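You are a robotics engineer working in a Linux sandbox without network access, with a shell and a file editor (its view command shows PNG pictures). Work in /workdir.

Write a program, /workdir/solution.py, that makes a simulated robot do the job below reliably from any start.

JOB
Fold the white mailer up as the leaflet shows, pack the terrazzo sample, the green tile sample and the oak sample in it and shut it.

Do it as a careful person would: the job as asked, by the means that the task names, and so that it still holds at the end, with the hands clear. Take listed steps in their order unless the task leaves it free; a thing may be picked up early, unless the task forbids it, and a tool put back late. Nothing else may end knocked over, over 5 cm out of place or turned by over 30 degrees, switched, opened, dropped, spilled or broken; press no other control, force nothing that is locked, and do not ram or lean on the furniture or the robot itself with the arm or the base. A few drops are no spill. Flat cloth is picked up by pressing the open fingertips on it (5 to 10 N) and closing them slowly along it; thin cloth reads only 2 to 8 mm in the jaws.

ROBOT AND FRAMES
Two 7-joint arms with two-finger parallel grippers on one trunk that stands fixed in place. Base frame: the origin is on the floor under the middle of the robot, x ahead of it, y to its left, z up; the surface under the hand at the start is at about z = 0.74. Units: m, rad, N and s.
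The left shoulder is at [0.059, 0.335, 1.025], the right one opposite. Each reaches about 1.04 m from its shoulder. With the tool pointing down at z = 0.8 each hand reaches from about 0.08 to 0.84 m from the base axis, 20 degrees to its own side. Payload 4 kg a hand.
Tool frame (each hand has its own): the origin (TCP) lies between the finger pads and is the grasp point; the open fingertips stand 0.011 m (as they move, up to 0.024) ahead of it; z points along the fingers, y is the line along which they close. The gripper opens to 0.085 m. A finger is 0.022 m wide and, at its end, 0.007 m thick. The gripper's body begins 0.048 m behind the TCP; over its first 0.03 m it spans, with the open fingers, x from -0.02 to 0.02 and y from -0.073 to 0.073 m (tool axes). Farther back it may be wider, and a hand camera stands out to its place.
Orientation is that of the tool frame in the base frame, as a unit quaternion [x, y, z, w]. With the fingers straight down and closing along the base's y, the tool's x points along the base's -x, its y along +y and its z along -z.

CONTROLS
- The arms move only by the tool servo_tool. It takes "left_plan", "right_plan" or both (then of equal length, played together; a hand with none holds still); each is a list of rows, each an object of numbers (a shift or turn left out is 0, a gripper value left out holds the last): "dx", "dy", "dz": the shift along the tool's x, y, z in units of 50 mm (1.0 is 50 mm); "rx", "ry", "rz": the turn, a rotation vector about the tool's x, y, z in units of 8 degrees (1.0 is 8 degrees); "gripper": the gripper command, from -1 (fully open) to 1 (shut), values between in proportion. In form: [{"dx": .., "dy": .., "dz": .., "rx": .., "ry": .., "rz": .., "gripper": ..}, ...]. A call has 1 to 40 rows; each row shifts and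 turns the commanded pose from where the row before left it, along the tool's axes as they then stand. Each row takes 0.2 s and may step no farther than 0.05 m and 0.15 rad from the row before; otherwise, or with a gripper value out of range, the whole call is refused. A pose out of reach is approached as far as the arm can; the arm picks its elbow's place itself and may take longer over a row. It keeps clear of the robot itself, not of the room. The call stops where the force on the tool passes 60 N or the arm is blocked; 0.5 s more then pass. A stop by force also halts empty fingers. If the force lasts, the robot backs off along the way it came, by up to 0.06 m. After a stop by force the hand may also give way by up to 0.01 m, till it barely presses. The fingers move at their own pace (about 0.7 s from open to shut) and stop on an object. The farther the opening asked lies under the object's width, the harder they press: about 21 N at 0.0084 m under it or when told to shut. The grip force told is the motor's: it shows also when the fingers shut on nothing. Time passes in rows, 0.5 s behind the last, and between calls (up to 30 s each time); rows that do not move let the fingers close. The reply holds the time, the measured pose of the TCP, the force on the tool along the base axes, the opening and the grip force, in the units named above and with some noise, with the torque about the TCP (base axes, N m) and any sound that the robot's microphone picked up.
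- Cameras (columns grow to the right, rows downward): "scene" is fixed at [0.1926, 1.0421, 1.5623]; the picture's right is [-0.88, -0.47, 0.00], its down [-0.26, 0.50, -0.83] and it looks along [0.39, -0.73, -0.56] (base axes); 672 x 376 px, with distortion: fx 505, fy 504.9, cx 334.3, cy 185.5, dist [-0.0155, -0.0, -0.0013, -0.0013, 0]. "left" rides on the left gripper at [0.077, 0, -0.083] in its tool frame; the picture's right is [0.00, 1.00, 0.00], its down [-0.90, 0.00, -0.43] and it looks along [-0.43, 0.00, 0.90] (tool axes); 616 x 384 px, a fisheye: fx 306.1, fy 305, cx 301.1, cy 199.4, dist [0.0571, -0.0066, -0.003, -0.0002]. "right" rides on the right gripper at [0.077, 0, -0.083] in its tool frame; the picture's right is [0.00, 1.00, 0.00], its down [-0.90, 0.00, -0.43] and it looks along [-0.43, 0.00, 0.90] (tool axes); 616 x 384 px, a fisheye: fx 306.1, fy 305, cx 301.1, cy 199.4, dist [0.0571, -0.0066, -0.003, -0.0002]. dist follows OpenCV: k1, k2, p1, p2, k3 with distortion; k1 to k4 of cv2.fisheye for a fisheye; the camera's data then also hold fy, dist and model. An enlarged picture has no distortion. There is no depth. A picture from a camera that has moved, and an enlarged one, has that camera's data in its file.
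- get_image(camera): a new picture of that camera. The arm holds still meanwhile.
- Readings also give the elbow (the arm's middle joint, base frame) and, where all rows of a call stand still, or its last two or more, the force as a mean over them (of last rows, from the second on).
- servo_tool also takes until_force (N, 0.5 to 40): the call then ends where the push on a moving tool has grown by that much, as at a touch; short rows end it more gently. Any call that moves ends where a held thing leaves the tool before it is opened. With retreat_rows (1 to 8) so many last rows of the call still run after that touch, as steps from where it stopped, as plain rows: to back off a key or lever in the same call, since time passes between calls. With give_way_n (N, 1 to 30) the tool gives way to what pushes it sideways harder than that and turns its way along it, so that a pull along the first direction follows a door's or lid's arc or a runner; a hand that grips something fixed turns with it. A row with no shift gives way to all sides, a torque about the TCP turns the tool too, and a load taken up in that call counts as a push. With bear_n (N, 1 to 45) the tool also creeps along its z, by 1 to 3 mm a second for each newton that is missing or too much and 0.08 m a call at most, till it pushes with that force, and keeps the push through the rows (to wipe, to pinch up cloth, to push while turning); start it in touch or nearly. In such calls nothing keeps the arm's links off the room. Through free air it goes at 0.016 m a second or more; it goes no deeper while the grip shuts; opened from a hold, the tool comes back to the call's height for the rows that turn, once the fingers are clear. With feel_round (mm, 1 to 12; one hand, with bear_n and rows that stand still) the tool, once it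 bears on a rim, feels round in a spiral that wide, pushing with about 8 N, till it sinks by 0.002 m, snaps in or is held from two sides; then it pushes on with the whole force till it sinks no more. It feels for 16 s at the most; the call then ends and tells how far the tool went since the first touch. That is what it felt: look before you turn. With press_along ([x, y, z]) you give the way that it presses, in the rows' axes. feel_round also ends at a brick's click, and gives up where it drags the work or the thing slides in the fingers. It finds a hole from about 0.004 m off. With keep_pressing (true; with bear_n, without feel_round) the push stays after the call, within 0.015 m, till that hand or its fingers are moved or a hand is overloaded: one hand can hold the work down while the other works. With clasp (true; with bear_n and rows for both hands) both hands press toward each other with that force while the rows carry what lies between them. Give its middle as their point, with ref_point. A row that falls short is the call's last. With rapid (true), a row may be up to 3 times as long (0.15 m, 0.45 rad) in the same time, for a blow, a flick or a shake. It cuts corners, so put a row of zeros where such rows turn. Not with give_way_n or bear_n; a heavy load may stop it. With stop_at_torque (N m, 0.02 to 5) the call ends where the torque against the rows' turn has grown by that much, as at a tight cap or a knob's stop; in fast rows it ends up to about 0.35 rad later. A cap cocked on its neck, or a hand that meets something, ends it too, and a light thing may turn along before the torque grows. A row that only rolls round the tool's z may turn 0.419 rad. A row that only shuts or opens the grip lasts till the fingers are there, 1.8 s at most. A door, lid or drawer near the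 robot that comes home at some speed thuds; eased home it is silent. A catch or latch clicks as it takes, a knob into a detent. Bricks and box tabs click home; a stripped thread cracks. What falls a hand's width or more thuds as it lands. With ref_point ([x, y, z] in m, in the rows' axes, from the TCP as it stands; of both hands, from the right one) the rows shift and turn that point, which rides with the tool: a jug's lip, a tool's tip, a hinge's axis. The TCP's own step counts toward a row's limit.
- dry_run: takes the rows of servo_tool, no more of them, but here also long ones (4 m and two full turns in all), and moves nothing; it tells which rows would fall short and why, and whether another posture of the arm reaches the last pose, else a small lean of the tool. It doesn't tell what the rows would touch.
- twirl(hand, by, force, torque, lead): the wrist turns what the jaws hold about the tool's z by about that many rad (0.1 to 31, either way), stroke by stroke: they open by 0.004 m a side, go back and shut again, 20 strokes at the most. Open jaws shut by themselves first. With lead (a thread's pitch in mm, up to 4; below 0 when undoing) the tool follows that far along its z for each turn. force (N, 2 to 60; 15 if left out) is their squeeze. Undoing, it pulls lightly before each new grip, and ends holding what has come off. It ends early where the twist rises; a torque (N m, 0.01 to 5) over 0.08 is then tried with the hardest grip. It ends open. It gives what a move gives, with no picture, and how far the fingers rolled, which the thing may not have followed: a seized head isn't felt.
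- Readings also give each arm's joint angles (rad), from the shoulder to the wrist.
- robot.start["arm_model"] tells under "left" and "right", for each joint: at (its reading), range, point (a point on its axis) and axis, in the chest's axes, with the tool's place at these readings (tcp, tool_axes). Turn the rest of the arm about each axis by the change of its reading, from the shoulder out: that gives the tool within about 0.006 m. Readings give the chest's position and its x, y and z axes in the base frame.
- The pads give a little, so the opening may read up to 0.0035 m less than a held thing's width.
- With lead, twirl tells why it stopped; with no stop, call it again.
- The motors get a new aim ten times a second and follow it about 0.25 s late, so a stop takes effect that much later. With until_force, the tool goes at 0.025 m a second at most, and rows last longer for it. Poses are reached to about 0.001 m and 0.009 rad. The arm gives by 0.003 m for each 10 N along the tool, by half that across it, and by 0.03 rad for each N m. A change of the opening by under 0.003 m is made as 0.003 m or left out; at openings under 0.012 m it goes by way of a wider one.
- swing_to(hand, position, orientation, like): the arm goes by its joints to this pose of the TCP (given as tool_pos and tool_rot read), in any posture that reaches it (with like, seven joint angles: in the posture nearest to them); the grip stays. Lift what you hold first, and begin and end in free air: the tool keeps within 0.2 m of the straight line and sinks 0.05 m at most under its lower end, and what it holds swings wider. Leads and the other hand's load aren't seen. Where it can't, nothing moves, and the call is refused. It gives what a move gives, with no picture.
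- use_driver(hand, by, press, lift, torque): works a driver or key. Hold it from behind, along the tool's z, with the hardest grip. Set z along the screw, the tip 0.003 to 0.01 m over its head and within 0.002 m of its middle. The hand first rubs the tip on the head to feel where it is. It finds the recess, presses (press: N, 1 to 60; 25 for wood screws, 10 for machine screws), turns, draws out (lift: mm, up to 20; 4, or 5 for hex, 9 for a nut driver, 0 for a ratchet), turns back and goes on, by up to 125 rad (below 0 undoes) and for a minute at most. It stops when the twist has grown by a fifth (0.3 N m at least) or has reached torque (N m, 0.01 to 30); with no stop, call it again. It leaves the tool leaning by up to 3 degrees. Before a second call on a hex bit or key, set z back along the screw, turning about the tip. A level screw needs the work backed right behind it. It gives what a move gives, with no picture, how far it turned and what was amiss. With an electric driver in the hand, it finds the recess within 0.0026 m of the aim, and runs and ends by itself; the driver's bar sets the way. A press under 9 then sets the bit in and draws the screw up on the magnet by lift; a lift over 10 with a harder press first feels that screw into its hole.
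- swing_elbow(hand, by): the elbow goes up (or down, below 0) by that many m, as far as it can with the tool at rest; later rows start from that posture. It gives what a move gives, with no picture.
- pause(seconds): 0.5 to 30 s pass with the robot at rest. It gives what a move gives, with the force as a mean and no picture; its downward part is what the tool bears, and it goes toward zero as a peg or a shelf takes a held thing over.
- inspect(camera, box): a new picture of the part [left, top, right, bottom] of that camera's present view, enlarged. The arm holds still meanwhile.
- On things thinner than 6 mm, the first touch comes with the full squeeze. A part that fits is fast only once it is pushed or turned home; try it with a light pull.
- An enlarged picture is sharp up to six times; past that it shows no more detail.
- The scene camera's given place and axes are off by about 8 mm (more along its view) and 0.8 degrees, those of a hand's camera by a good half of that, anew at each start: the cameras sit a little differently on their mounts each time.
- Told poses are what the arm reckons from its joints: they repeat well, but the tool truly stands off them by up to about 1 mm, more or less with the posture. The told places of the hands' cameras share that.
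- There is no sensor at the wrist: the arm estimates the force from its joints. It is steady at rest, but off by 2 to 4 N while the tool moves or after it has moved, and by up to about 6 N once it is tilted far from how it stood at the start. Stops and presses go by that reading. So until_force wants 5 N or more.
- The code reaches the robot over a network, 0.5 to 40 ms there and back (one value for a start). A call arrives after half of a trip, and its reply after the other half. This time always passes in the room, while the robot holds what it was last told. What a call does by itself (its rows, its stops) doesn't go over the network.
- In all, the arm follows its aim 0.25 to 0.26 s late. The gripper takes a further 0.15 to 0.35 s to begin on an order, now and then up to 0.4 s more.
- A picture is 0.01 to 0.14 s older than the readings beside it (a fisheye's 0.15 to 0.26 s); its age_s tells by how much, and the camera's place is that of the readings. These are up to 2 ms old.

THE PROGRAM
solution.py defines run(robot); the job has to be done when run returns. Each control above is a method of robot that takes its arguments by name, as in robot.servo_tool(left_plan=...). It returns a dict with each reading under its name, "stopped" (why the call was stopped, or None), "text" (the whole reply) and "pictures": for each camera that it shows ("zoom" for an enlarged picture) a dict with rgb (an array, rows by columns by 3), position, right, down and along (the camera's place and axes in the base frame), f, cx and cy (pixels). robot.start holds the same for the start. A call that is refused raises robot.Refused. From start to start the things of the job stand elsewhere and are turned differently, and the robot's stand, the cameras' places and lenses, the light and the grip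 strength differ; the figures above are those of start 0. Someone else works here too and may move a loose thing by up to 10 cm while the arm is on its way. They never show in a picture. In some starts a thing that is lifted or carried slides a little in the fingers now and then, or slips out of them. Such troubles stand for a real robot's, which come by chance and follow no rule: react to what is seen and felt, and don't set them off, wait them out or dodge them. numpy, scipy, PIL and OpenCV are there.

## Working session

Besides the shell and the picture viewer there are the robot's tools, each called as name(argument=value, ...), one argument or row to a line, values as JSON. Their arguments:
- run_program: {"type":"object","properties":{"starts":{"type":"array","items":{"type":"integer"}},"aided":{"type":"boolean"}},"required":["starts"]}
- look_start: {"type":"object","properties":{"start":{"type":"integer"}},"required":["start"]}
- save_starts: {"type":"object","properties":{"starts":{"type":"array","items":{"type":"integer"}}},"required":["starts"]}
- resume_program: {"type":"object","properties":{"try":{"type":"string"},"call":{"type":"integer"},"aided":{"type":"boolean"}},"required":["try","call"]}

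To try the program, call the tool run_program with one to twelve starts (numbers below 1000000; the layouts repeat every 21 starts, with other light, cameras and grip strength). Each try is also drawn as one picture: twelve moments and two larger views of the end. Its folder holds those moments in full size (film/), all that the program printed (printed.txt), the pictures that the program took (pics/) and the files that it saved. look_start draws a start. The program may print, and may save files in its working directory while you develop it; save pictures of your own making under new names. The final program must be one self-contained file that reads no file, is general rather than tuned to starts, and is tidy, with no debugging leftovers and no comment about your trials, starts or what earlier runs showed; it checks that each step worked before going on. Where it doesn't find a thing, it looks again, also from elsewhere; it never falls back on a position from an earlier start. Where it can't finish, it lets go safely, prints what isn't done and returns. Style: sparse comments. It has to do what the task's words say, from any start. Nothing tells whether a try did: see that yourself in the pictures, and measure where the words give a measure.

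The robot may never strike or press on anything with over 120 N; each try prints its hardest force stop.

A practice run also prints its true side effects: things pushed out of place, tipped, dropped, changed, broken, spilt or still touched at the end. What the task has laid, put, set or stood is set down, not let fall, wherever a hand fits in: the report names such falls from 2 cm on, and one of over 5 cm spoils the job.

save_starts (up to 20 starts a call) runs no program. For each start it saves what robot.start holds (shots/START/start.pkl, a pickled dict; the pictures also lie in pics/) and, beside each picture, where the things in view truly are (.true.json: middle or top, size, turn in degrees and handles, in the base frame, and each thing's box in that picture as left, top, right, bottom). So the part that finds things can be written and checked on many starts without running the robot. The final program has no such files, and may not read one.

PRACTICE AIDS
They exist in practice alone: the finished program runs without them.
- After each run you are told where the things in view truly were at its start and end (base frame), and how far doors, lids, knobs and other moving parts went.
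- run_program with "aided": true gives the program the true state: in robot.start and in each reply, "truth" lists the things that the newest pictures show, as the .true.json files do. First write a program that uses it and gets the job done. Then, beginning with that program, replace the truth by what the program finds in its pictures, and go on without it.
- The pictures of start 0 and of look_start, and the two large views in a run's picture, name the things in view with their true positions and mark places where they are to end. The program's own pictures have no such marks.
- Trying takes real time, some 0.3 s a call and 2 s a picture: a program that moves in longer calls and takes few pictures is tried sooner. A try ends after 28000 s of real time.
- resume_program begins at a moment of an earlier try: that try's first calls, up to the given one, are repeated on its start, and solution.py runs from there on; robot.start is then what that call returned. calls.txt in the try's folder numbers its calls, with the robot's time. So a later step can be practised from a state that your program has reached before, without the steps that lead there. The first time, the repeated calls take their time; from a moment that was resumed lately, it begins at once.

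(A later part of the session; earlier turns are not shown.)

```bash
cd /workdir; cat dev/b dev/l dev/p; cat dev/dev.py dev/common.py dev/x2.py dev/x4.py dev/x5.py
```

```text
#!/bin/bash
# b [exp.py] [CALL0] : build solution.py (with dev harness + experiment if given)
cd /workdir
python3 - "$@" <<'P'
import sys,glob
s='\n'.join(open(f).read() for f in sorted(glob.glob('src/*.py')))
if len(sys.argv)>1:
    s+='\nCALL0=%s\n'%(sys.argv[2] if len(sys.argv)>2 else 0)+open('dev/dev.py').read()+open('dev/common.py').read()+open('dev/'+sys.argv[1]).read()
open('solution.py','w').write(s); compile(s,'solution.py','exec')
P
#!/bin/bash
cd /workdir; cat $(ls -d runs/* | tail -1)/log.txt | sed "${1:-s/ ? .*//}; s/ ? .*//" | cut -c1-200
#!/bin/bash
# p cols width idx... : montage of the last run's pictures by index (0-based among the program's own; negative from the end)
cd /workdir; R=${RUN:-$(ls -d runs/* | tail -1)}
python3 - $R "$@" <<'P'
import sys,glob; sys.path.insert(0,'dev')
from mont import mont
fs=[f for f in sorted(glob.glob(sys.argv[1]+'/pics/*.png')) if '/000_' not in f]
w=int(sys.argv[3]); mont([fs[int(i)] for i in sys.argv[4:]],'tmp/a.png',int(sys.argv[2]),w,int(w*384/640))
P

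# ================= dev harness
import builtins
_log=open('log.txt','w')
def print(*a):
    _log.write(' '.join(map(str,a))+'\n'); _log.flush()
np.set_printoptions(precision=1,suppress=True,linewidth=200)
TRUTH={}; NCALL=[0]
_call=Rig.call
def call(self,name,**a):
    r=_call(self,name,**a); NCALL[0]+=1
    for k in (r.get('truth') or []): TRUTH[k['name'].replace('white mailer ','')]=k
    bad=[l for l in r['text'].split('\n') if 'out of reach' in l or 'sound' in l or 'hear' in l or 'click' in l]
    if r['stopped'] or bad: print('   !! call',NCALL[0]+CALL0,name,r['stopped'],bad)
    return r
Rig.call=call
TN={'front wall':'front','back wall':'back','lid':'lid','tuck flap':'tuck'}
for s,h in HAND.items():
    for a,b in (('front ear','front ear'),('back ear','back ear'),('lid wing','wing'),('outer wall','outer'),('wall top','top'),('inner wall','inner')): TN[h+' '+a]=(b,s)
PIV={'back wall':(0,51.6),'front wall':(0,-51.6),'left outer wall':(-93.3,0),'right outer wall':(93.3,0)}
def nm(n): return n if isinstance(n,str) else {'front ear':'fe','back ear':'be'}.get(n[0],n[0])+'RL'[n[1]<0]
def true_state():
    T=TRUTH; m=T['white mailer']; P=[(0,0)]; Q=[m['centre'][:2]]
    for k,v in PIV.items():
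        if k in T: P.append(v); Q.append(T[k]['pivot'][:2])
    P=np.array(P,float); Q=np.array(Q)*1000; p=P-P.mean(0); q=Q-Q.mean(0); a=m['yaw']
    if len(P)>2: a+=np.clip(wrap(np.degrees(np.arctan2((p[:,0]*q[:,1]-p[:,1]*q[:,0]).sum(),(p*q).sum()))-a),-.45,.45)
    t=Q.mean(0)-turn(EZ,a)[:2,:2]@P.mean(0)
    return Place(t[0],t[1],a,740),{TN[k]:v['now'] for k,v in T.items() if k in TN}
def tr(rig,tag='',cams=('scene',)):
    TRUTH.clear()
    for c in cams: rig.picture(c)
    m=TRUTH.get('white mailer',{})
    if m and m['tilt']<3:
        M=true_state()[0]
        for w,sg in (('front',-1),('back',1)):
            P=[M.local(1000*vec(*TRUTH[h+' %s ear'%w]['pivot'])) for h in HAND.values() if h+' %s ear'%w in TRUTH]
            if w+' wall' not in TRUTH and P:
                p=np.mean(P,0); TRUTH[w+' wall']={'now':np.degrees(np.arctan2(p[2]-1.5,sg*p[1]-51.6)),'pivot':M.world((0,sg*51.6,0))/1000}
    print('#%d'%(NCALL[0]+CALL0),tag,'T:',' '.join('%s=%.0f'%(nm(TN[k]),v['now']) for k,v in sorted(TRUTH.items()) if k in TN and abs(v['now'])>=1),m.get('centre'),m.get('yaw'),m.get('tilt'),'?',' '.join(nm(v) for k,v in TN.items() if k not in TRUTH))
def st(rig,M,tag='',sides=(1,-1)):
    print('#%d %.0fs'%(NCALL[0]+CALL0,rig.state['time_s']),tag,*['| %s %s o%.0f F%s j67 %s'%(HAND[s][0],M.local(rig.pose(s).tip()),rig.pose(s).opening,M.R.T@rig.force(s),np.degrees(rig.read(s,'joint angles')[5:]).round().astype(int)) for s in sides])
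def slide(rig,A,B):
    mid=A.yaw+wrap(B.yaw-A.yaw)/2; R0=turn(EZ,-mid)
    P={s:resting(*(R0@vec(0,-s*100,0))[:2],R0@axes(-EZ,EX),0) for s in HAND}
    rig.move({s:[A(P[s].shifted(0,-0,150)),A(P[s].shifted(0,0,6))] for s in HAND})
    st(rig,A,'pre'); rig.move({s:[pressing(A(P[s]),s,14)] for s in HAND},pace=4); st(rig,A,'press')
    way=[Place(A.x+(B.x-A.x)*t,A.y+(B.y-A.y)*t,A.yaw+wrap(B.yaw-A.yaw)*t,A.z) for t in np.linspace(0,1,12)[1:]]
    rig.move({s:[pressing(W(P[s]),s,14) for W in way] for s in HAND},pace=12); st(rig,B,'slid')
    rig.move({s:[B(P[s].shifted(0,0,5)),B(P[s].shifted(0,0,150))] for s in HAND})
def home(rig,M,sides=(1,-1)):
    rig.move({s:[M(HOME.mirrored(s))] for s in sides})
def survey(rig,tag=''):
    tr(rig,tag,('left','right')); return true_state()
def hold(rig,M,s,pose,force,above=130):
    pose=pose.mirrored(s)
    rig.go(s,M(pose.shifted(0,0,above)),M(pose.shifted(0,0,min(above,5)))); st(rig,M,'pre',(s,)); rig.go(s,pressing(M(pose),s,force),pace=5); st(rig,M,'held',(s,)); return pose
def unhold(rig,M,s,pose):
    rig.go(s,M(pose.shifted(0,0,4)),pace=6); rig.go(s,M(pose.shifted(0,0,130)),M(HOME.mirrored(s)))
def front(rig,M):
    H=hold(rig,M,-1,resting(20,30,axes((-.2,0,-1),(0,1,0)),0),30)
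    R=axes((-.3,sin(25),-cos(25)),(-1,0,0))
    def at(a,out=0):
        u=vec(0,-cos(a),sin(a)); return M(hooked(on_panel('front',{'front':a},55,-120.3)+out*u,u,R,40,-1,12))
    rig.go(1,at(0,8).shifted(0,0,100),at(0,8)); st(rig,M,'hook')
    rig.go(1,*[at(a,-4) for a in (0,10,20,30)],pace=5); st(rig,M,'30'); tr(rig,'',('right',))
    rig.go(1,*[at(a) for a in range(40,153,7)],pace=8); st(rig,M,'145'); tr(rig,'',('right',))
    rig.pause(8)
    rig.go(1,*[at(a) for a in range(145,70,-10)],at(72).shifted(0,0,70),M(HOME),pace=20)
    unhold(rig,M,-1,H)
def ears(rig,M,s,H=None):
    if H is None: H=hold(rig,M,-s,resting(200,0,axes((-.2,0,-1),(0,-1,0)),0),40)
    R=axes((-sin(62),0,-cos(62)),EZ); cam=(HAND[s],HAND[-s]); Z=17
    def go(*P,**k): rig.go(s,*[M(p.mirrored(s)) for p in P],**k)
    def at(end,a):
        r=28; d=np.interp(a,[0,45,90],[13,9,6])
        return tip_at((90+r*cos(a)+d*sin(a),end*(54-r*sin(a)+d*cos(a)),Z),R)
    for end in (-1,1):
        go(at(end,0).shifted(50,end*22,40 if end<0 else 0),at(end,0).shifted(0,end*22,0))
        go(*[at(end,a) for a in range(0,106,15)],pace=8); st(rig,M,'ear',(s,)); tr(rig,'',cam)
        go(tip_at((150,end*25,Z),R)); tr(rig,'rest',cam)
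    go(tip_at((150,0,Z),R,50),tip_at((150,0,Z),R,50),tip_at((97,0,Z),R,50),pace=10); tr(rig,'97',cam)
    go(tip_at((97,0,Z),R,30)); go(tip_at((42,0,Z),R,30),pace=8); st(rig,M,'in',(s,)); tr(rig,'in',cam)
    rig.pause(8)
    go(tip_at((110,0,Z),R,30),pace=10); go(tip_at((160,0,Z+30),R,30),HOME); tr(rig,'out',cam)
    unhold(rig,M,-s,H)
def side1(rig,M,s):
    H=hold(rig,M,-s,resting(25,-8,axes((-.05,.05,-1),(0,-1,0)),0),25); cam=(HAND[s],'scene')
    def go(*P,**k): rig.go(s,*[M(p.mirrored(s)) for p in P],**k)
    def at(a,r):
        lean=np.interp(a,[0,10,45,90],[4,4,22,38])
        R=axes((-sin(lean),0,-cos(lean)),-EY); f=int(np.sign(R[0,1]))
        return tip_at((93.3+r*cos(a),-25,r*sin(a)-.7),R,np.interp(a,[30,60],[70,40]) if 0 else 60,f)
    def arc(top): return [at(a,np.interp(a,[0,15,25,45],[137,137,136,131])) for a in [1,2,3.5,5.5]+list(range(8,top+1,3))]
    go(at(0,152).shifted(0,0,60),at(0,152).shifted(0,0,6)); go(at(0,152),at(0,137),pace=3); st(rig,M,'preload',(s,))
    go(*arc(29),pace=10); st(rig,M,'29',(s,)); tr(rig,'',cam)
    go(at(29,160),at(3,153)); tr(rig,'rest',cam)
    go(at(0,152),at(0,137),pace=3); st(rig,M,'preload',(s,))
    go(*arc(95),pace=10); st(rig,M,'95',(s,)); tr(rig,'',cam)
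    rig.pause(3)
    go(*[at(a,131) for a in range(90,40,-10)],at(42,165),at(42,165).shifted(20,0,60),HOME)
    unhold(rig,M,-s,H)
def run(robot):
    rig=Rig(robot); M,_=survey(rig)
    H=hold(rig,M,-1,resting(20,-23,axes((0,.2,-1),(0,-1,0)),0),35)
    n=unit((20.5,59.5,0)); R=axes(-EZ*cos(6)-n*sin(6),np.cross(n,EZ)); f=int(np.sign(R[:,1]@n))
    def at(a,out,dz=0):
        return M(tip_at(on_panel('back',{'back':a},*(vec(105,205.1,0)+out*n)[:2])+(0,0,dz),R,85,f))
    rig.go(1,at(0,7).shifted(-60,-60,70),at(0,7).shifted(0,0,25),at(0,7).shifted(0,0,6)); rig.go(1,at(0,7),pace=3); st(rig,M,'down',(1,))
    rig.go(1,at(0,-3),pace=3); st(rig,M,'preload',(1,))
    a0=0
    for a in (36,108):
        rig.go(1,*[at(b,np.interp(b,[0,36,65,95],[-3,-3,-2,-2])) for b in np.arange(a0,a+1,3)[1:]],pace=10); a0=a
        st(rig,M,'a=%d aim %s'%(a,M.local(rig.aim[1].tip()))); tr(rig,'',('scene','right'))
    rig.pause(3)
    rig.go(1,*[at(b,-2) for b in range(100,35,-10)],at(36,25)); tr(rig,'rel',('scene','right'))
    rig.go(-1,M(H.shifted(0,0,3)),pace=5)
    H=hold(rig,M,-1,resting(200,0,axes((-.2,0,-1),(0,-1,0)),0),40,3); tr(rig,'glided',('scene','right'))
    R=axes((-.25,-.15,-1),EX); f=int(np.sign(R[1,1]))
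    def at(a,out=0):
        u=vec(0,cos(a),sin(a)); return M(hooked(on_panel('back',{'back':a},103,210)+out*u,u,R,85,f,np.interp(a,[40,100,150],[25,14,12])))
    rig.go(1,at(35,14)); a0=35
    for a in (70,100,130,150):
        rig.go(1,*[at(b) for b in np.arange(a0,a+1,5)],pace=15); a0=a
        st(rig,M,'a=%d aim %s'%(a,M.local(rig.aim[1].tip()))); tr(rig,'',('scene','right'))
    rig.pause(8)
    rig.go(1,*[at(a) for a in range(145,60,-10)],at(62).shifted(0,-100,0),M(HOME),pace=25)
    unhold(rig,M,-1,H); tr(rig,'',('scene','left','right'))
def side1(rig,M,s):
    H=hold(rig,M,-s,resting(25,-8,axes((-.05,.05,-1),(0,-1,0)),0),25); cam=(HAND[s],'scene')
    def go(*P,**k): rig.go(s,*[M(p.mirrored(s)) for p in P],**k)
    def at(a,r):
        lean=np.interp(a,[0,10,45,90],[4,4,22,38])
        R=axes((-sin(lean),0,-cos(lean)),-EY); f=int(np.sign(R[0,1]))
        return tip_at((93.3+r*cos(a),-25,r*sin(a)-.7),R,np.interp(a,[30,60],[70,40]) if 0 else 60,f)
    def arc(top): return [at(a,np.interp(a,[0,15,25,45],[137,137,136,131])) for a in [1,2,3.5,5.5]+list(range(8,top+1,3))]
    go(at(0,152).shifted(0,0,60),at(0,152).shifted(0,0,6)); go(at(0,152),at(0,137),pace=3); st(rig,M,'preload',(s,))
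    go(*arc(29),pace=10); st(rig,M,'29',(s,)); tr(rig,'',cam)
    go(at(29,160),at(3,153)); tr(rig,'rest',cam)
    go(at(0,152),at(0,137),pace=3); st(rig,M,'preload',(s,))
    go(*arc(95),pace=10); st(rig,M,'95',(s,)); tr(rig,'',cam)
    rig.pause(3)
    go(*[at(a,131) for a in range(90,40,-10)],at(42,165),at(42,165).shifted(20,0,60),HOME)
    unhold(rig,M,-s,H)
def side2(rig,M,s):
    H=hold(rig,M,-s,resting(200,0,axes((-.2,0,-1),(0,-1,0)),0),30); cam=(HAND[s],'scene')
    def go(*P,**k): rig.go(s,*[M(p.mirrored(s)) for p in P],**k)
    f=-int(np.sign(UPRIGHT[0,1]))
    def at(x,z,w=85): return tip_at((x,-3,z),UPRIGHT,w,f)
    go(at(235,190),at(235,80))
    go(*[at(93+13+120*cos(a),120*sin(a)) for a in range(40,91,10)],pace=15); st(rig,M,'up',(s,)); tr(rig,'',cam)
    go(*[at(90-52*sin(a)+np.interp(a,[0,60,90],[13,7,3]),72+50*cos(a)) for a in range(15,91,15)],pace=10); st(rig,M,'level',(s,)); tr(rig,'',cam)
    go(at(42,55),at(47,35),pace=6); st(rig,M,'down',(s,)); tr(rig,'',cam)
    P=tip_at((90,-3,35),UPRIGHT,85)
    for w in (60,40,25,15,0):
        go(tip_at((90,-3,32),UPRIGHT,w),pace=5); go(rig.aim[s] and tip_at((90,-3,32),UPRIGHT,w)); st(rig,M,'w%d grip %s'%(w,rig.read(s,'grip_force')),(s,)); tr(rig,'',cam)
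    rig.pause(3)
    go(tip_at((90,-3,32),UPRIGHT,30)); go(tip_at((90,-3,32),UPRIGHT,60)); tr(rig,'open',cam)
    go(tip_at((90,-3,150),UPRIGHT,60),HOME)
    unhold(rig,M,-s,H)
def run(robot):
    rig=Rig(robot); M,_=survey(rig)
    side1(rig,M,1); M,_=survey(rig)
    side2(rig,M,1); M,_=survey(rig)
def side2(rig,M,s):
    H=hold(rig,M,-s,resting(200,0,axes((-.2,0,-1),(0,-1,0)),0),30); cam=(HAND[s],'scene')
    def go(*P,**k): rig.go(s,*[M(p.mirrored(s)) for p in P],**k)
    R=axes((0,sin(32),-cos(32)),-EY); f=-int(np.sign(R[0,1]))
    def at(x,z,w=85): return tip_at((x,18,z+5),R,w,f)
    go(at(235,190),at(235,80))
    go(*[at(93+13+120*cos(a),120*sin(a)) for a in range(40,91,10)],pace=15)
    go(*[at(90-np.interp(a,[0,90],[50,32])*sin(a)+np.interp(a,[0,60,90],[13,7,3]),72+np.interp(a,[0,90],[50,32])*cos(a)) for a in range(15,91,15)],pace=10); st(rig,M,'level',(s,)); tr(rig,'',cam)
    def two(x,z,w): return tip_at((x+w/2,18,z+5),R,w)
    go(at(56,58),pace=4)
    for x,z,w in ((58,50,40),(70,30,26),(83,22,14),(83,14,14),(83,10,14),(83,6,14),(83,1,14),(83,-4,14),(83,-9,14),(90,-9,0)):
        go(two(x,z,w),pace=3); st(rig,M,'z%d grip %s'%(z,rig.read(s,'grip_force')),(s,)); tr(rig,'',cam)
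    rig.pause(3)
    go(two(83,12,14)); go(two(80,15,20)); go(two(70,15,40)); tr(rig,'open',cam)
    go(two(70,150,40),HOME)
    unhold(rig,M,-s,H)
def run(robot):
    rig=Rig(robot); M,_=survey(rig)
    side2(rig,M,1); M,_=survey(rig)
```

```bash
cd /workdir; cat runs/020_start8/log.txt | cut -c1-220 | tail -32; echo; cat runs/022_start8/log.txt | cut -c1-220; ls runs/022_start8 runs/022_start8/pics | head -70
```

```text
#133  T: back=73 front=80 beL=86 feL=89 beR=86 feR=89 wingR=1 [0.505, -0.001, 0.741] -87.0 0 ? lid tuck outerR
#134 217s pre | l [-24.8  -8.4   8.6] o0 F[ 0.6 -0.5  1.2] j67 [ 46 109]
#135 219s held | l [-25.3  -8.4   2.9] o0 F[-3.  -3.  25.4] j67 [ 45 108]
#137 223s preload | r [206.3 -25.7   2.3] o62 F[7.9 0.9 3. ] j67 [ 50 119]
#138 226s 29 | r [182.3 -25.7  72. ] o60 F[ 0.3  0.3 -0.9] j67 [ 52 129]
#140  T: back=74 front=79 beL=86 feL=89 lid=4 beR=86 feR=89 innerR=-1 topR=3 [0.506, -0.001, 0.741] -87.0 0 ? tuck wingR wingL topL innerL
#143 rest T: back=74 front=79 beL=86 feL=89 lid=4 beR=86 feR=89 innerR=-1 topR=3 [0.506, -0.001, 0.741] -87.0 0 ? tuck wingR wingL topL innerL
#144 229s preload | r [206.3 -25.9   2.1] o62 F[ 6.3 -0.1  0.6] j67 [ 50 119]
#145 237s 95 | r [ 58.  -25.8 148.9] o60 F[ 0.3  0.1 -0.7] j67 [ 43 132]
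#147  T: back=74 front=79 beL=86 feL=89 beR=88 feR=89 innerR=8 wingR=1 outerR=85 topR=17 [0.506, -0.001, 0.741] -87.0 0 ? lid tuck wingL topL innerL
#153  T: back=75 front=78 beL=86 feL=89 beR=86 feR=89 innerR=3 wingR=1 outerR=44 topR=9 [0.506, -0.002, 0.741] -87.0 0 ? lid tuck outerL
#154 249s pre | l [-199.4   -0.3    9. ] o0 F[ 0.7 -1.   4.5] j67 [ 34 135]
#155 250s held | l [-200.4   -1.6    2.7] o0 F[-1.5 -5.2 31.9] j67 [ 32 134]
#157 255s up | r [148.2  -3.9 120. ] o85 F[ 0.4  2.1 -2.5] j67 [ 69 121]
#159  T: back=75 front=79 beL=86 feL=89 beR=87 feR=89 innerR=5 wingR=1 outerR=84 topR=12 [0.506, -0.002, 0.742] -87.0 0 ? lid tuck wingL
#160 258s level | r [83.9 -3.8 72.5] o86 F[-0.2  0.3  0.7] j67 [ 65 114]
#162  T: back=74 front=79 beR=103 feR=106 innerR=27 wingR=1 outerR=93 topR=61 [0.506, -0.002, 0.741] -87.0 0 ? lid tuck feL beL wingL
#163 260s down | r [89.2 -4.  34.9] o85 F[-1.4  0.6  1.2] j67 [ 61 112]
#165  T: back=74 front=79 beR=101 feR=98 innerR=67 wingR=1 outerR=92 topR=66 [0.506, -0.002, 0.741] -87.0 0 ? lid tuck feL beL wingL
#167 262s w60 grip 1.0 | r [89.4 -4.3 32.2] o60 F[-1.   0.5  0.2] j67 [ 63 112]
#169  T: back=74 front=79 beR=89 feR=89 innerR=82 wingR=1 outerR=88 topR=64 [0.506, -0.002, 0.742] -87.0 0 ? lid tuck feL beL wingL
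#171 264s w40 grip 0.8 | r [88.9 -4.2 31.9] o41 F[-2.7  0.7 -0.8] j67 [ 63 112]
#173  T: back=74 front=79 beR=89 feR=89 innerR=94 wingR=1 outerR=89 topR=62 [0.506, -0.002, 0.742] -87.0 0 ? lid tuck feL beL wingL
#175 266s w25 grip 1.8 | r [87.8 -4.4 31.4] o26 F[-2.9 -1.  -0.8] j67 [ 63 113]
#177  T: back=74 front=79 innerL=1 outerL=-3 beR=89 feR=89 innerR=105 wingR=1 outerR=89 topR=58 [0.506, -0.002, 0.743] -87.0 1 ? lid tuck feL beL wingL
#179 268s w15 grip 6.1 | r [87.3 -4.4 31.5] o17 F[-3.6 -0.8 -0.6] j67 [ 63 113]
#181  T: back=74 front=79 innerL=1 outerL=-2 beR=90 feR=89 innerR=112 wingR=1 outerR=90 topR=56 [0.506, -0.002, 0.743] -87.0 0 ? lid tuck feL beL wingL
#183 270s w0 grip 21.6 | r [90.5 -4.2 31.5] o9 F[ 1.2 -1.8 -1.4] j67 [ 63 113]
#185  T: back=74 front=79 outerL=-1 beR=90 feR=90 innerR=122 wingR=1 outerR=90 topR=57 [0.506, -0.002, 0.742] -87.0 0 ? lid tuck feL beL wingL
#190 open T: back=74 front=79 beR=89 feR=89 innerR=101 wingR=1 outerR=88 topR=46 [0.506, -0.002, 0.742] -86.0 0 ? lid tuck feL beL wingL
#195  T: back=75 front=79 beL=86 feL=89 beR=85 feR=89 innerR=72 wingR=1 outerR=51 topR=34 [0.506, -0.002, 0.741] -86.0 0 ? lid tuck outerL

#155  T: back=75 front=78 beL=86 feL=89 beR=86 feR=89 innerR=3 wingR=1 outerR=44 topR=9 [0.506, -0.002, 0.741] -87.0 0 ? lid tuck outerL
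#156 249s pre | l [-199.5   -0.1    8.4] o0 F[ 0.5 -1.7  2.6] j67 [ 34 135]
#157 250s held | l [-199.9    0.1    2.6] o0 F[-0.5 -2.9 34. ] j67 [ 32 134]
#160 259s level | r [103.4  17.7  77.6] o85 F[-1.9  1.9  2.4] j67 [51 62]
#162  T: back=74 front=79 beL=86 feL=89 beR=94 feR=90 innerR=34 wingR=1 outerR=90 topR=62 [0.506, -0.002, 0.741] -87.0 0 ? lid tuck wingL
#164 262s z50 grip 0.1 | r [78.1 17.9 54.8] o40 F[ 0.2  0.2 -0.8] j67 [53 59]
#166  T: back=74 front=79 beR=89 feR=89 innerR=67 wingR=1 outerR=87 topR=64 [0.506, -0.002, 0.741] -87.0 0 ? lid tuck feL beL wingL
   !! call 167 servo_tool stopped in row 5 (right hand): the held thing left the tool; the commanded pose is now the measured one []
#167 264s z30 grip 2.0 | r [81.5 17.9 42.8] o27 F[-0.4 -0.5 -2.4] j67 [53 57]
#169  T: back=74 front=79 beR=94 feR=92 innerR=91 wingR=1 outerR=90 topR=62 [0.505, -0.002, 0.741] -87.0 0 ? lid tuck feL beL wingL
#170 266s z22 grip 7.8 | r [87.1 20.6 34.3] o16 F[-2.  -1.6 10.4] j67 [53 54]
#172  T: back=74 front=79 beR=90 feR=89 innerR=111 wingR=1 outerR=90 topR=60 [0.506, -0.001, 0.741] -86.0 0 ? lid tuck feL beL wingL
#173 267s z14 grip 6.9 | r [87.2 20.9 25.2] o16 F[-2.2  0.6  9.3] j67 [53 53]
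#175  T: back=74 front=79 beR=90 feR=89 innerR=114 wingR=1 outerR=90 topR=59 [0.506, -0.001, 0.741] -86.0 0 ? lid tuck feL beL wingL
#176 268s z10 grip 13.1 | r [86.1 20.6 20.6] o18 F[-4.3  0.8  7.8] j67 [53 52]
#178  T: back=74 front=79 beR=90 feR=89 innerR=114 wingR=1 outerR=90 topR=56 [0.506, -0.001, 0.741] -86.0 0 ? lid tuck feL beL wingL
#179 269s z6 grip 13.4 | r [85.9 20.6 20.7] o19 F[-3.  -1.5 16.1] j67 [53 52]
#181  T: back=74 front=79 beR=90 feR=89 innerR=114 wingR=1 outerR=90 topR=56 [0.506, -0.001, 0.741] -86.0 0 ? lid tuck feL beL wingL
#182 270s z1 grip 13.3 | r [85.9 20.7 20.3] o19 F[-1.4 -3.6 24.9] j67 [53 52]
#184  T: back=75 front=79 beR=90 feR=89 innerR=114 wingR=1 outerR=90 topR=56 [0.506, -0.001, 0.741] -86.0 0 ? lid tuck feL beL wingL
#185 270s z-4 grip 13.4 | r [86.  20.8 20.2] o19 F[ 0.3 -5.8 32.9] j67 [53 52]
#187  T: back=75 front=79 beR=90 feR=89 innerR=114 wingR=1 outerR=90 topR=56 [0.506, -0.001, 0.741] -86.0 0 ? lid tuck feL beL wingL
#188 271s z-9 grip 13.5 | r [85.9 20.7 19.9] o19 F[ 2.1 -7.2 43.3] j67 [53 52]
#190  T: back=75 front=79 beR=90 feR=89 innerR=113 wingR=1 outerR=90 topR=57 [0.506, -0.001, 0.741] -86.0 0 ? lid tuck feL beL wingL
#191 272s z-9 grip 28.7 | r [86.6 20.7 19.6] o17 F[ 2.1 -8.6 40.7] j67 [53 52]
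#193  T: back=75 front=79 beR=90 feR=89 innerR=115 wingR=1 outerR=90 topR=57 [0.506, -0.001, 0.741] -86.0 0 ? lid tuck feL beL wingL
#199 open T: back=76 front=79 beR=89 feR=89 innerR=107 wingR=1 outerR=89 topR=54 [0.506, -0.004, 0.742] -86.0 0 ? lid tuck feL beL wingL
#204  T: back=75 front=80 beL=86 feL=89 beR=86 feR=89 innerR=68 wingR=1 outerR=51 topR=35 [0.505, -0.003, 0.741] -86.0 0 ? lid outerL topL
runs/022_start8:
calls.txt
film
film.png
log.txt
pics
printed.txt
solution.py

runs/022_start8/pics:
188_right.json
188_right.png
189_left.json
189_left.png
190_right.json
190_right.png
196_right.json
196_right.png
197_scene.json
197_scene.png
200_right.json
200_right.png
201_scene.json
201_scene.png
203_right.json
203_right.png
204_scene.json
204_scene.png
206_right.json
206_right.png
207_scene.json
207_scene.png
209_right.json
209_right.png
210_scene.json
210_scene.png
212_right.json
212_right.png
213_scene.json
213_scene.png
215_right.json
215_right.png
216_scene.json
216_scene.png
218_right.json
218_right.png
219_scene.json
219_scene.png
221_right.json
221_right.png
222_scene.json
222_scene.png
224_right.json
224_right.png
225_scene.json
225_scene.png
227_right.json
227_right.png
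228_scene.json
228_scene.png
233_right.json
233_right.png
234_scene.json
234_scene.png
238_left.json
238_left.png
239_right.json
239_right.png
```

View /workdir/start0/pics/000_scene.png

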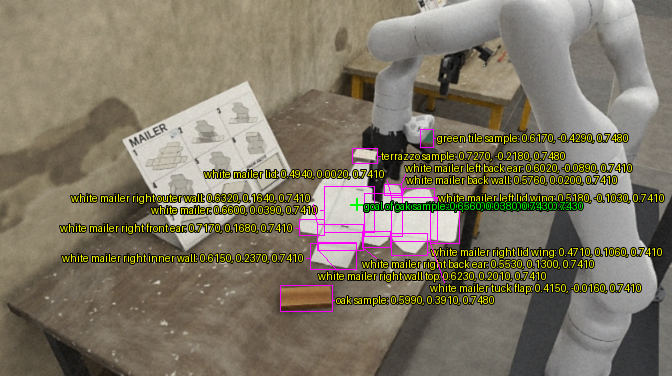

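```bash
cd /workdir; dev/p 2 640 19 21 23 28
```

```text
(no output)
```

View /workdir/tmp/a.png

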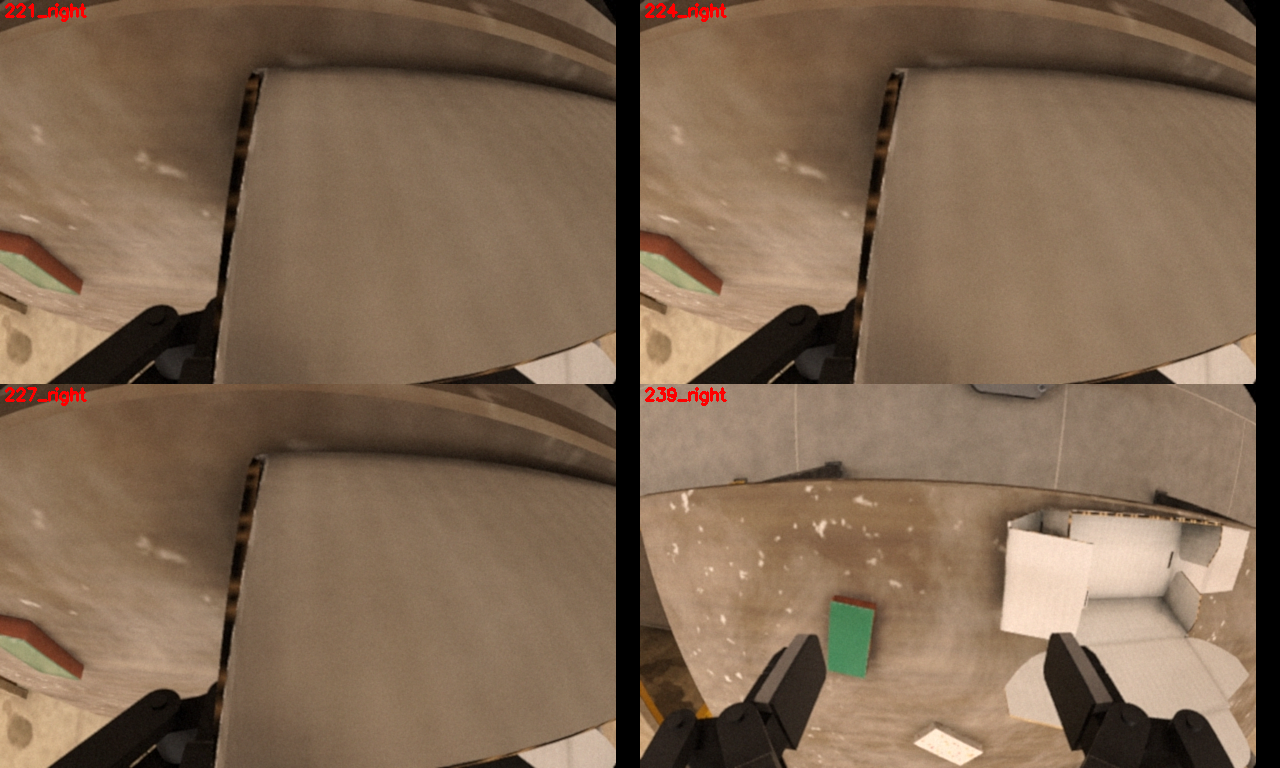

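```bash
cd /workdir; head -30 runs/014_start8/calls.txt | cut -c1-150; cat runs/014_start8/log.txt | cut -c1-200 | head -40; cat runs/016_start8/log.txt | cut -c1-200; cat runs/017_start8/log.txt | cut -c1-170
```

```text
1 0.0 s get_image
2 0.1 s get_image
3 6.4 s servo_tool
4 7.7 s servo_tool
5 10.4 s servo_tool
6 12.2 s servo_tool
7 17.6 s servo_tool
8 17.6 s get_image
9 17.6 s get_image
10 23.5 s servo_tool
11 25.0 s servo_tool
12 28.7 s servo_tool
13 31.6 s servo_tool
14 31.6 s get_image
15 36.5 s servo_tool
16 36.5 s get_image
17 45.0 s pause
18 50.4 s servo_tool
19 51.7 s servo_tool
20 57.6 s servo_tool
21 57.6 s get_image
22 57.6 s get_image
23 60.1 s servo_tool
24 61.6 s servo_tool
25 70.1 s servo_tool
26 71.0 s servo_tool
27 73.0 s servo_tool
28 75.9 s servo_tool
29 75.9 s get_image
30 77.3 s servo_tool
#2  T:  [0.545, 0.001, 0.741] -82.0 0
#3 6s pre | r [99.4 -7.8  9.5] o0 F[ 0.4  1.1 -1. ] j67 [ 49 -37] | l [-99.6   6.8   8.1] o0 F[ 2.2 -0.9  1. ] j67 [ 44 -26]
#4 8s press | r [99.3 -7.5  3. ] o0 F[ 0.4 -2.4 10.9] j67 [ 48 -37] | l [-99.7   7.3   2.6] o0 F[-2.2 -5.4 14.3] j67 [ 43 -26]
#5 10s slid | r [99.1 -2.   3. ] o0 F[0.3 6.4 9.1] j67 [ 39 -48] | l [-99.2  12.5   2.5] o0 F[-1.3  3.7 13.6] j67 [ 39 -22]
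#9 slid T:  [0.505, 0.0, 0.742] -88.0 0
#10 24s pre | l [-20.4  29.1   8.9] o0 F[ 1.3 -1.7 -0.7] j67 [ 39 -18]
#11 25s held | l [-20.1  29.8   2.6] o0 F[-1.7 -6.7 24.6] j67 [ 37 -17]
#12 29s hook | r [  52.  -106.    -1.8] o40 F[-1.7 -1.2 -0.3] j67 [-33  29] | l [-20.1  29.9   2.6] o0 F[-2.  -7.2 26.7] j67 [ 37 -17]
#13 32s 30 | r [ 53.1 -88.4  29.2] o41 F[-0.6 -4.4 -2.6] j67 [-23  27] | l [-19.3  31.9   2.6] o0 F[-1.5 -4.1 26.3] j67 [ 37 -17]
#14  T: front=23 [0.508, -0.001, 0.742] -87.0 0
#15 36s 145 | r [54.1 12.  44. ] o42 F[-0.1 -9.5  9.7] j67 [-8 21] | l [-19.2  33.2   2.7] o0 F[-1.6 -3.1 25.7] j67 [ 37 -17]
#16  T: front=142 feL=-13 feR=-13 [0.509, -0.002, 0.741] -86.0 0
#22 front T: front=85 feL=-10 feR=-10 [0.508, -0.001, 0.742] -86.0 0
#23 60s pre | l [-18.9 -21.2   9.6] o60 F[ 0.  -1.   0.6] j67 [ 44 109]
#24 62s held | l [-18.5 -20.5   3.2] o64 F[-2.7 -5.2 30.6] j67 [ 44 108]
#26 71s down | r [ 93.3 169.1   6. ] o85 F[-2.   0.  -0.3] j67 [  78 -121] | l [-18.5 -20.4   3.2] o64 F[-2.6 -3.9 30.7] j67 [ 43 108]
#27 73s preload | r [ 95.2 163.4   8.3] o86 F[ 4.7 13.2 -0.9] j67 [  74 -121] | l [-18.1 -21.3   3. ] o64 F[-5.5 -4.1 31.7] j67 [ 43 108]
#28 76s 36 | r [ 88.7 129.   90.9] o85 F[ 0.1  2.1 -1.7] j67 [  78 -122] | l [-18.3 -21.4   3.1] o64 F[-5.9 -5.4 30.8] j67 [ 43 108]
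#29  T: front=85 feL=-10 lid=4 feR=-10 [0.506, -0.002, 0.741] -87.0 0
#31 released T: front=85 feL=-10 lid=4 feR=-10 [0.506, -0.002, 0.741] -87.0 0
#32 82s 95 | r [ 91.    1.4 134.8] o85 F[-1.2  2.1  0.7] j67 [  65 -124] | l [-18.5 -21.8   2.9] o64 F[-5.3 -5.6 32.1] j67 [ 43 108]
#33  T: back=62 front=85 feL=-10 lid=56 feR=-10 wingR=12 [0.505, -0.003, 0.741] -87.0 0
   !! call 36 servo_tool stopped in row 4 (left hand): the held thing left the tool; the commanded pose is now the measured one []
#39 back1 T: feL=-10 feR=-10 wingR=1 [0.505, -0.002, 0.742] -87.0 0
#40 104s pre | l [-148.3  -23.7   15.7] o26 F[ 1.  -2.4  2. ] j67 [ 15 -46]
#41 105s held | l [-147.9  -29.6    6.1] o28 F[ 0.1 -8.2 22. ] j67 [ 12 -43]
#43 119s 150 | r [ 102.4 -102.3   77.5] o86 F[-1.1  0.8  2.4] j67 [ 47 -93] | l [-148.   -26.5    4.4] o28 F[ 2.4 -3.9 12.8] j67 [ 10 -42]
#45  T: feL=-10 feR=-10 wingR=14 [0.473, -0.008, 0.742] -101.0 0
   !! call 49 servo_tool stopped in row 3 (left hand): the held thing left the tool; the commanded pose is now the measured one []
#52 back2 T: feL=-10 lid=50 feR=-10 wingR=2 [0.473, -0.006, 0.742] -101.0 0
#24  T: front=85 feL=-10 feR=-10 [0.508, -0.001, 0.742] -86.0 0 ? back lid tuck wingR wingL
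#25 60s pre | l [-20.6 -22.7  10. ] o0 F[-0.  -0.4  0.3] j67 [38 98]
#26 62s held | l [-21.5 -23.3   4.3] o0 F[-4.4 -6.4 38.6] j67 [36 96]
#28 72s down | r [ 92.2 171.    5.5] o85 F[ 0.7 -0.4  1.7] j67 [  78 -121]
#29 73s preload | r [ 91.  166.8   5.2] o86 F[ 1.2  9.6 -1.4] j67 [  75 -121]
#30 76s a=36 aim [ 90.3 134.4  93.3] | r [ 91.4 136.8  94.6] o86 F[1.1 8.2 0.3] j67 [  78 -122] | l [-21.2 -23.4   4.3] o0 F[-4.2 -6.6 38.8] j67 [36 97]
#32  T: back=26 front=85 feL=-10 lid=14 feR=-10 wingR=6 [0.508, -0.001, 0.741] -86.0 0 ? outerR topR innerR wingL innerL
#33 82s a=108 aim [ 90.6 -33.8 150.6] | r [ 93.3 -34.9 152.7] o86 F[ 2.9 -0.3  5.5] j67 [  63 -126] | l [-21.2 -23.4   4.3] o0 F[-4.2 -6.3 38.6] j67 [36 96]
#35  T: back=101 front=85 feL=-10 lid=11 feR=-10 wingR=6 [0.508, -0.001, 0.741] -86.0 0 ? beR outerR topR innerR innerL
#39 rel T: back=39 front=85 feL=-10 feR=-10 [0.508, -0.001, 0.741] -86.0 0 ? outerR topR innerR wingL innerL
#41 91s pre | l [-201.7    0.3    7.4] o0 F[0.1 0.7 2.8] j67 [ 34 134]
#42 93s held | l [-201.6    0.1    2.7] o0 F[-1.7 -4.4 46.2] j67 [ 32 133]
#44 glided T: back=39 feL=-10 [0.508, -0.001, 0.742] -86.0 0 ? front feR outerR topR innerR
#46 96s a=70 aim [ 98.3  62.3 137.4] | r [ 97.9  61.8 138.2] o85 F[-1.4  1.3 -1.1] j67 [ 71 -97] | l [-201.6    0.2    2.7] o0 F[-1.6 -4.4 46.4] j67 [ 32 133]
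#48  T: back=70 feL=-10 lid=1 [0.508, -0.001, 0.742] -86.0 0 ? front feR outerR topR innerR
#49 98s a=100 aim [103.  -14.  150.3] | r [103.1 -14.4 150.4] o85 F[-1.5  3.3 -0.5] j67 [ 63 -96] | l [-201.6    0.2    2.7] o0 F[-1.8 -4.6 46.8] j67 [ 32 133]
#51  T: feL=-10 lid=4 feR=-10 wingR=4 [0.508, -0.001, 0.742] -86.0 0 ? front back outerR topR innerR
#52 101s a=130 aim [103.  -82.9 120.3] | r [103.7 -83.2 120. ] o85 F[-1.   2.2 -1. ] j67 [ 52 -95] | l [-201.6    0.2    2.7] o0 F[-1.6 -4.5 46.4] j67 [ 32 133]
#54  T: front=85 feL=-10 lid=5 feR=-10 wingR=5 [0.508, -0.001, 0.742] -86.0 0 ? back beR outerR topR innerR
#55 102s a=150 aim [ 103.  -116.5   82.3] | r [ 103.5 -114.5   83.4] o85 F[-0.3  5.2  3. ] j67 [ 42 -92] | l [-201.6    0.2    2.7] o0 F[-1.6 -4.4 46.5] j67 [ 32 133]
#57  T: front=84 beL=-3 feL=-10 lid=18 feR=-10 wingR=12 [0.508, -0.001, 0.742] -86.0 0 ? back beR outerR topR innerR
#65  T: beL=-1 feL=-10 beR=-1 feR=-10 wingR=2 [0.507, -0.001, 0.741] -86.0 0 ? front back lid outerR outerL
#67  T: back=80 front=83 beL=-1 feL=-10 beR=-1 feR=-10 wingR=2 [0.507, -0.001, 0.741] -86.0 0 ? lid outerR outerL
#68 128s pre | l [-198.8   -1.2    7.3] o0 F[-0.1 -2.   1.5] j67 [ 35 133]
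#69 130s held | l [-199.4   -1.6    2.6] o0 F[-2.5 -5.8 47.9] j67 [ 32 132]
#71 137s ear | r [ 89.7 -26.6  17.3] o0 F[ 2.   1.4 -2.1] j67 [ 32 100]
#73  T: back=81 front=90 beL=-1 feL=-10 beR=-1 feR=118 outerR=-2 topR=1 [0.51, -0.001, 0.742] -85.0 0 ? lid tuck wingR wingL
#76 rest T: back=81 front=84 beL=-1 feL=-10 beR=-1 feR=58 wingR=2 topR=1 [0.51, -0.001, 0.742] -85.0 0 ? lid tuck wingL
#78 144s ear | r [88.8 23.  17.8] o0 F[ 2.1  2.  -1.4] j67 [ 38 100]
#80  T: back=91 front=83 beL=-1 feL=-10 beR=113 feR=58 wingR=2 topR=1 [0.505, -0.002, 0.742] -87.0 0 ? lid tuck wingL
#83 rest T: back=81 front=83 beL=-1 feL=-10 beR=55 feR=58 wingR=2 topR=1 [0.505, -0.002, 0.742] -87.0 0 ? lid tuck wingL
#86 97 T: back=79 front=82 beL=-1 feL=-10 beR=92 feR=90 wingR=2 topR=1 [0.505, -0.002, 0.742] -87.0 0 ? lid tuck wingL
#88 151s in | r [41.  -2.6 18. ] o30 F[ 2.   0.2 -0.8] j67 [29 97]
#90 in T: back=76 front=80 beL=-1 feL=-10 beR=146 feR=150 topR=1 [0.505, -0.002, 0.742] -87.0 0 ? lid tuck wingR innerR wingL
#95 out T: back=74 front=79 beL=-1 feL=-10 feR=89 wingR=1 [0.505, -0.002, 0.742] -87.0 0 ? lid tuck beR outerR topR
#99  T: back=74 front=79 beL=-1 feL=-10 beR=86 feR=89 wingR=1 topR=1 [0.505, -0.002, 0.741] -87.0 0 ? lid tuck outerL
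#100 172s pre | r [200.3  -0.6  10.5] o0 F[-1.4 -0.6 -0.3] j67 [ 50 130]
#101 173s held | r [201.1  -2.1   2.3] o0 F[ 3.2 -3.  40.9] j67 [ 48 129]
#103 180s ear | l [-88.5 -27.9  16.7] o0 F[-5.2 -3.8  3.5] j67 [ 18 118]
#105  T: back=74 front=91 beL=-1 feL=112 beR=86 feR=89 [0.505, -0.001, 0.742] -87.0 0 ? lid tuck wingR wingL
#108 rest T: back=74 front=86 beL=-1 feL=55 beR=86 feR=89 [0.505, -0.001, 0.742] -87.0 0 ? lid tuck wingR
#110 187s ear | l [-86.8  22.2  17. ] o0 F[-4.7 -4.9  2.4] j67 [ 26 117]
#112  T: back=91 front=86 beL=111 feL=55 feR=89 [0.505, -0.001, 0.742] -87.0 0 ? lid tuck beR wingR
#115 rest T: back=81 front=86 beL=54 feL=55 beR=86 feR=89 [0.505, -0.001, 0.742] -87.0 0 ? lid tuck wingR
#118 97 T: back=79 front=85 beL=91 feL=90 beR=86 feR=89 [0.505, -0.001, 0.742] -87.0 0 ? lid tuck wingR
#120 196s in | l [-41.4  -1.9  15.9] o31 F[-4.8 -3.1  3.6] j67 [ 16 117]
#122 in T: back=76 front=79 beL=146 feL=151 beR=86 feR=89 [0.505, -0.001, 0.742] -87.0 0 ? lid tuck wingR wingL innerL
#127 out T: back=74 front=79 feL=89 beR=86 feR=89 wingR=1 [0.505, -0.001, 0.742] -87.0 0 ? lid tuck beL outerL topL
#131  T: back=73 front=80 beL=86 feL=89 beR=86 feR=89 wingR=1 [0.505, -0.001, 0.741] -87.0 0 ? lid tuck outerR
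```

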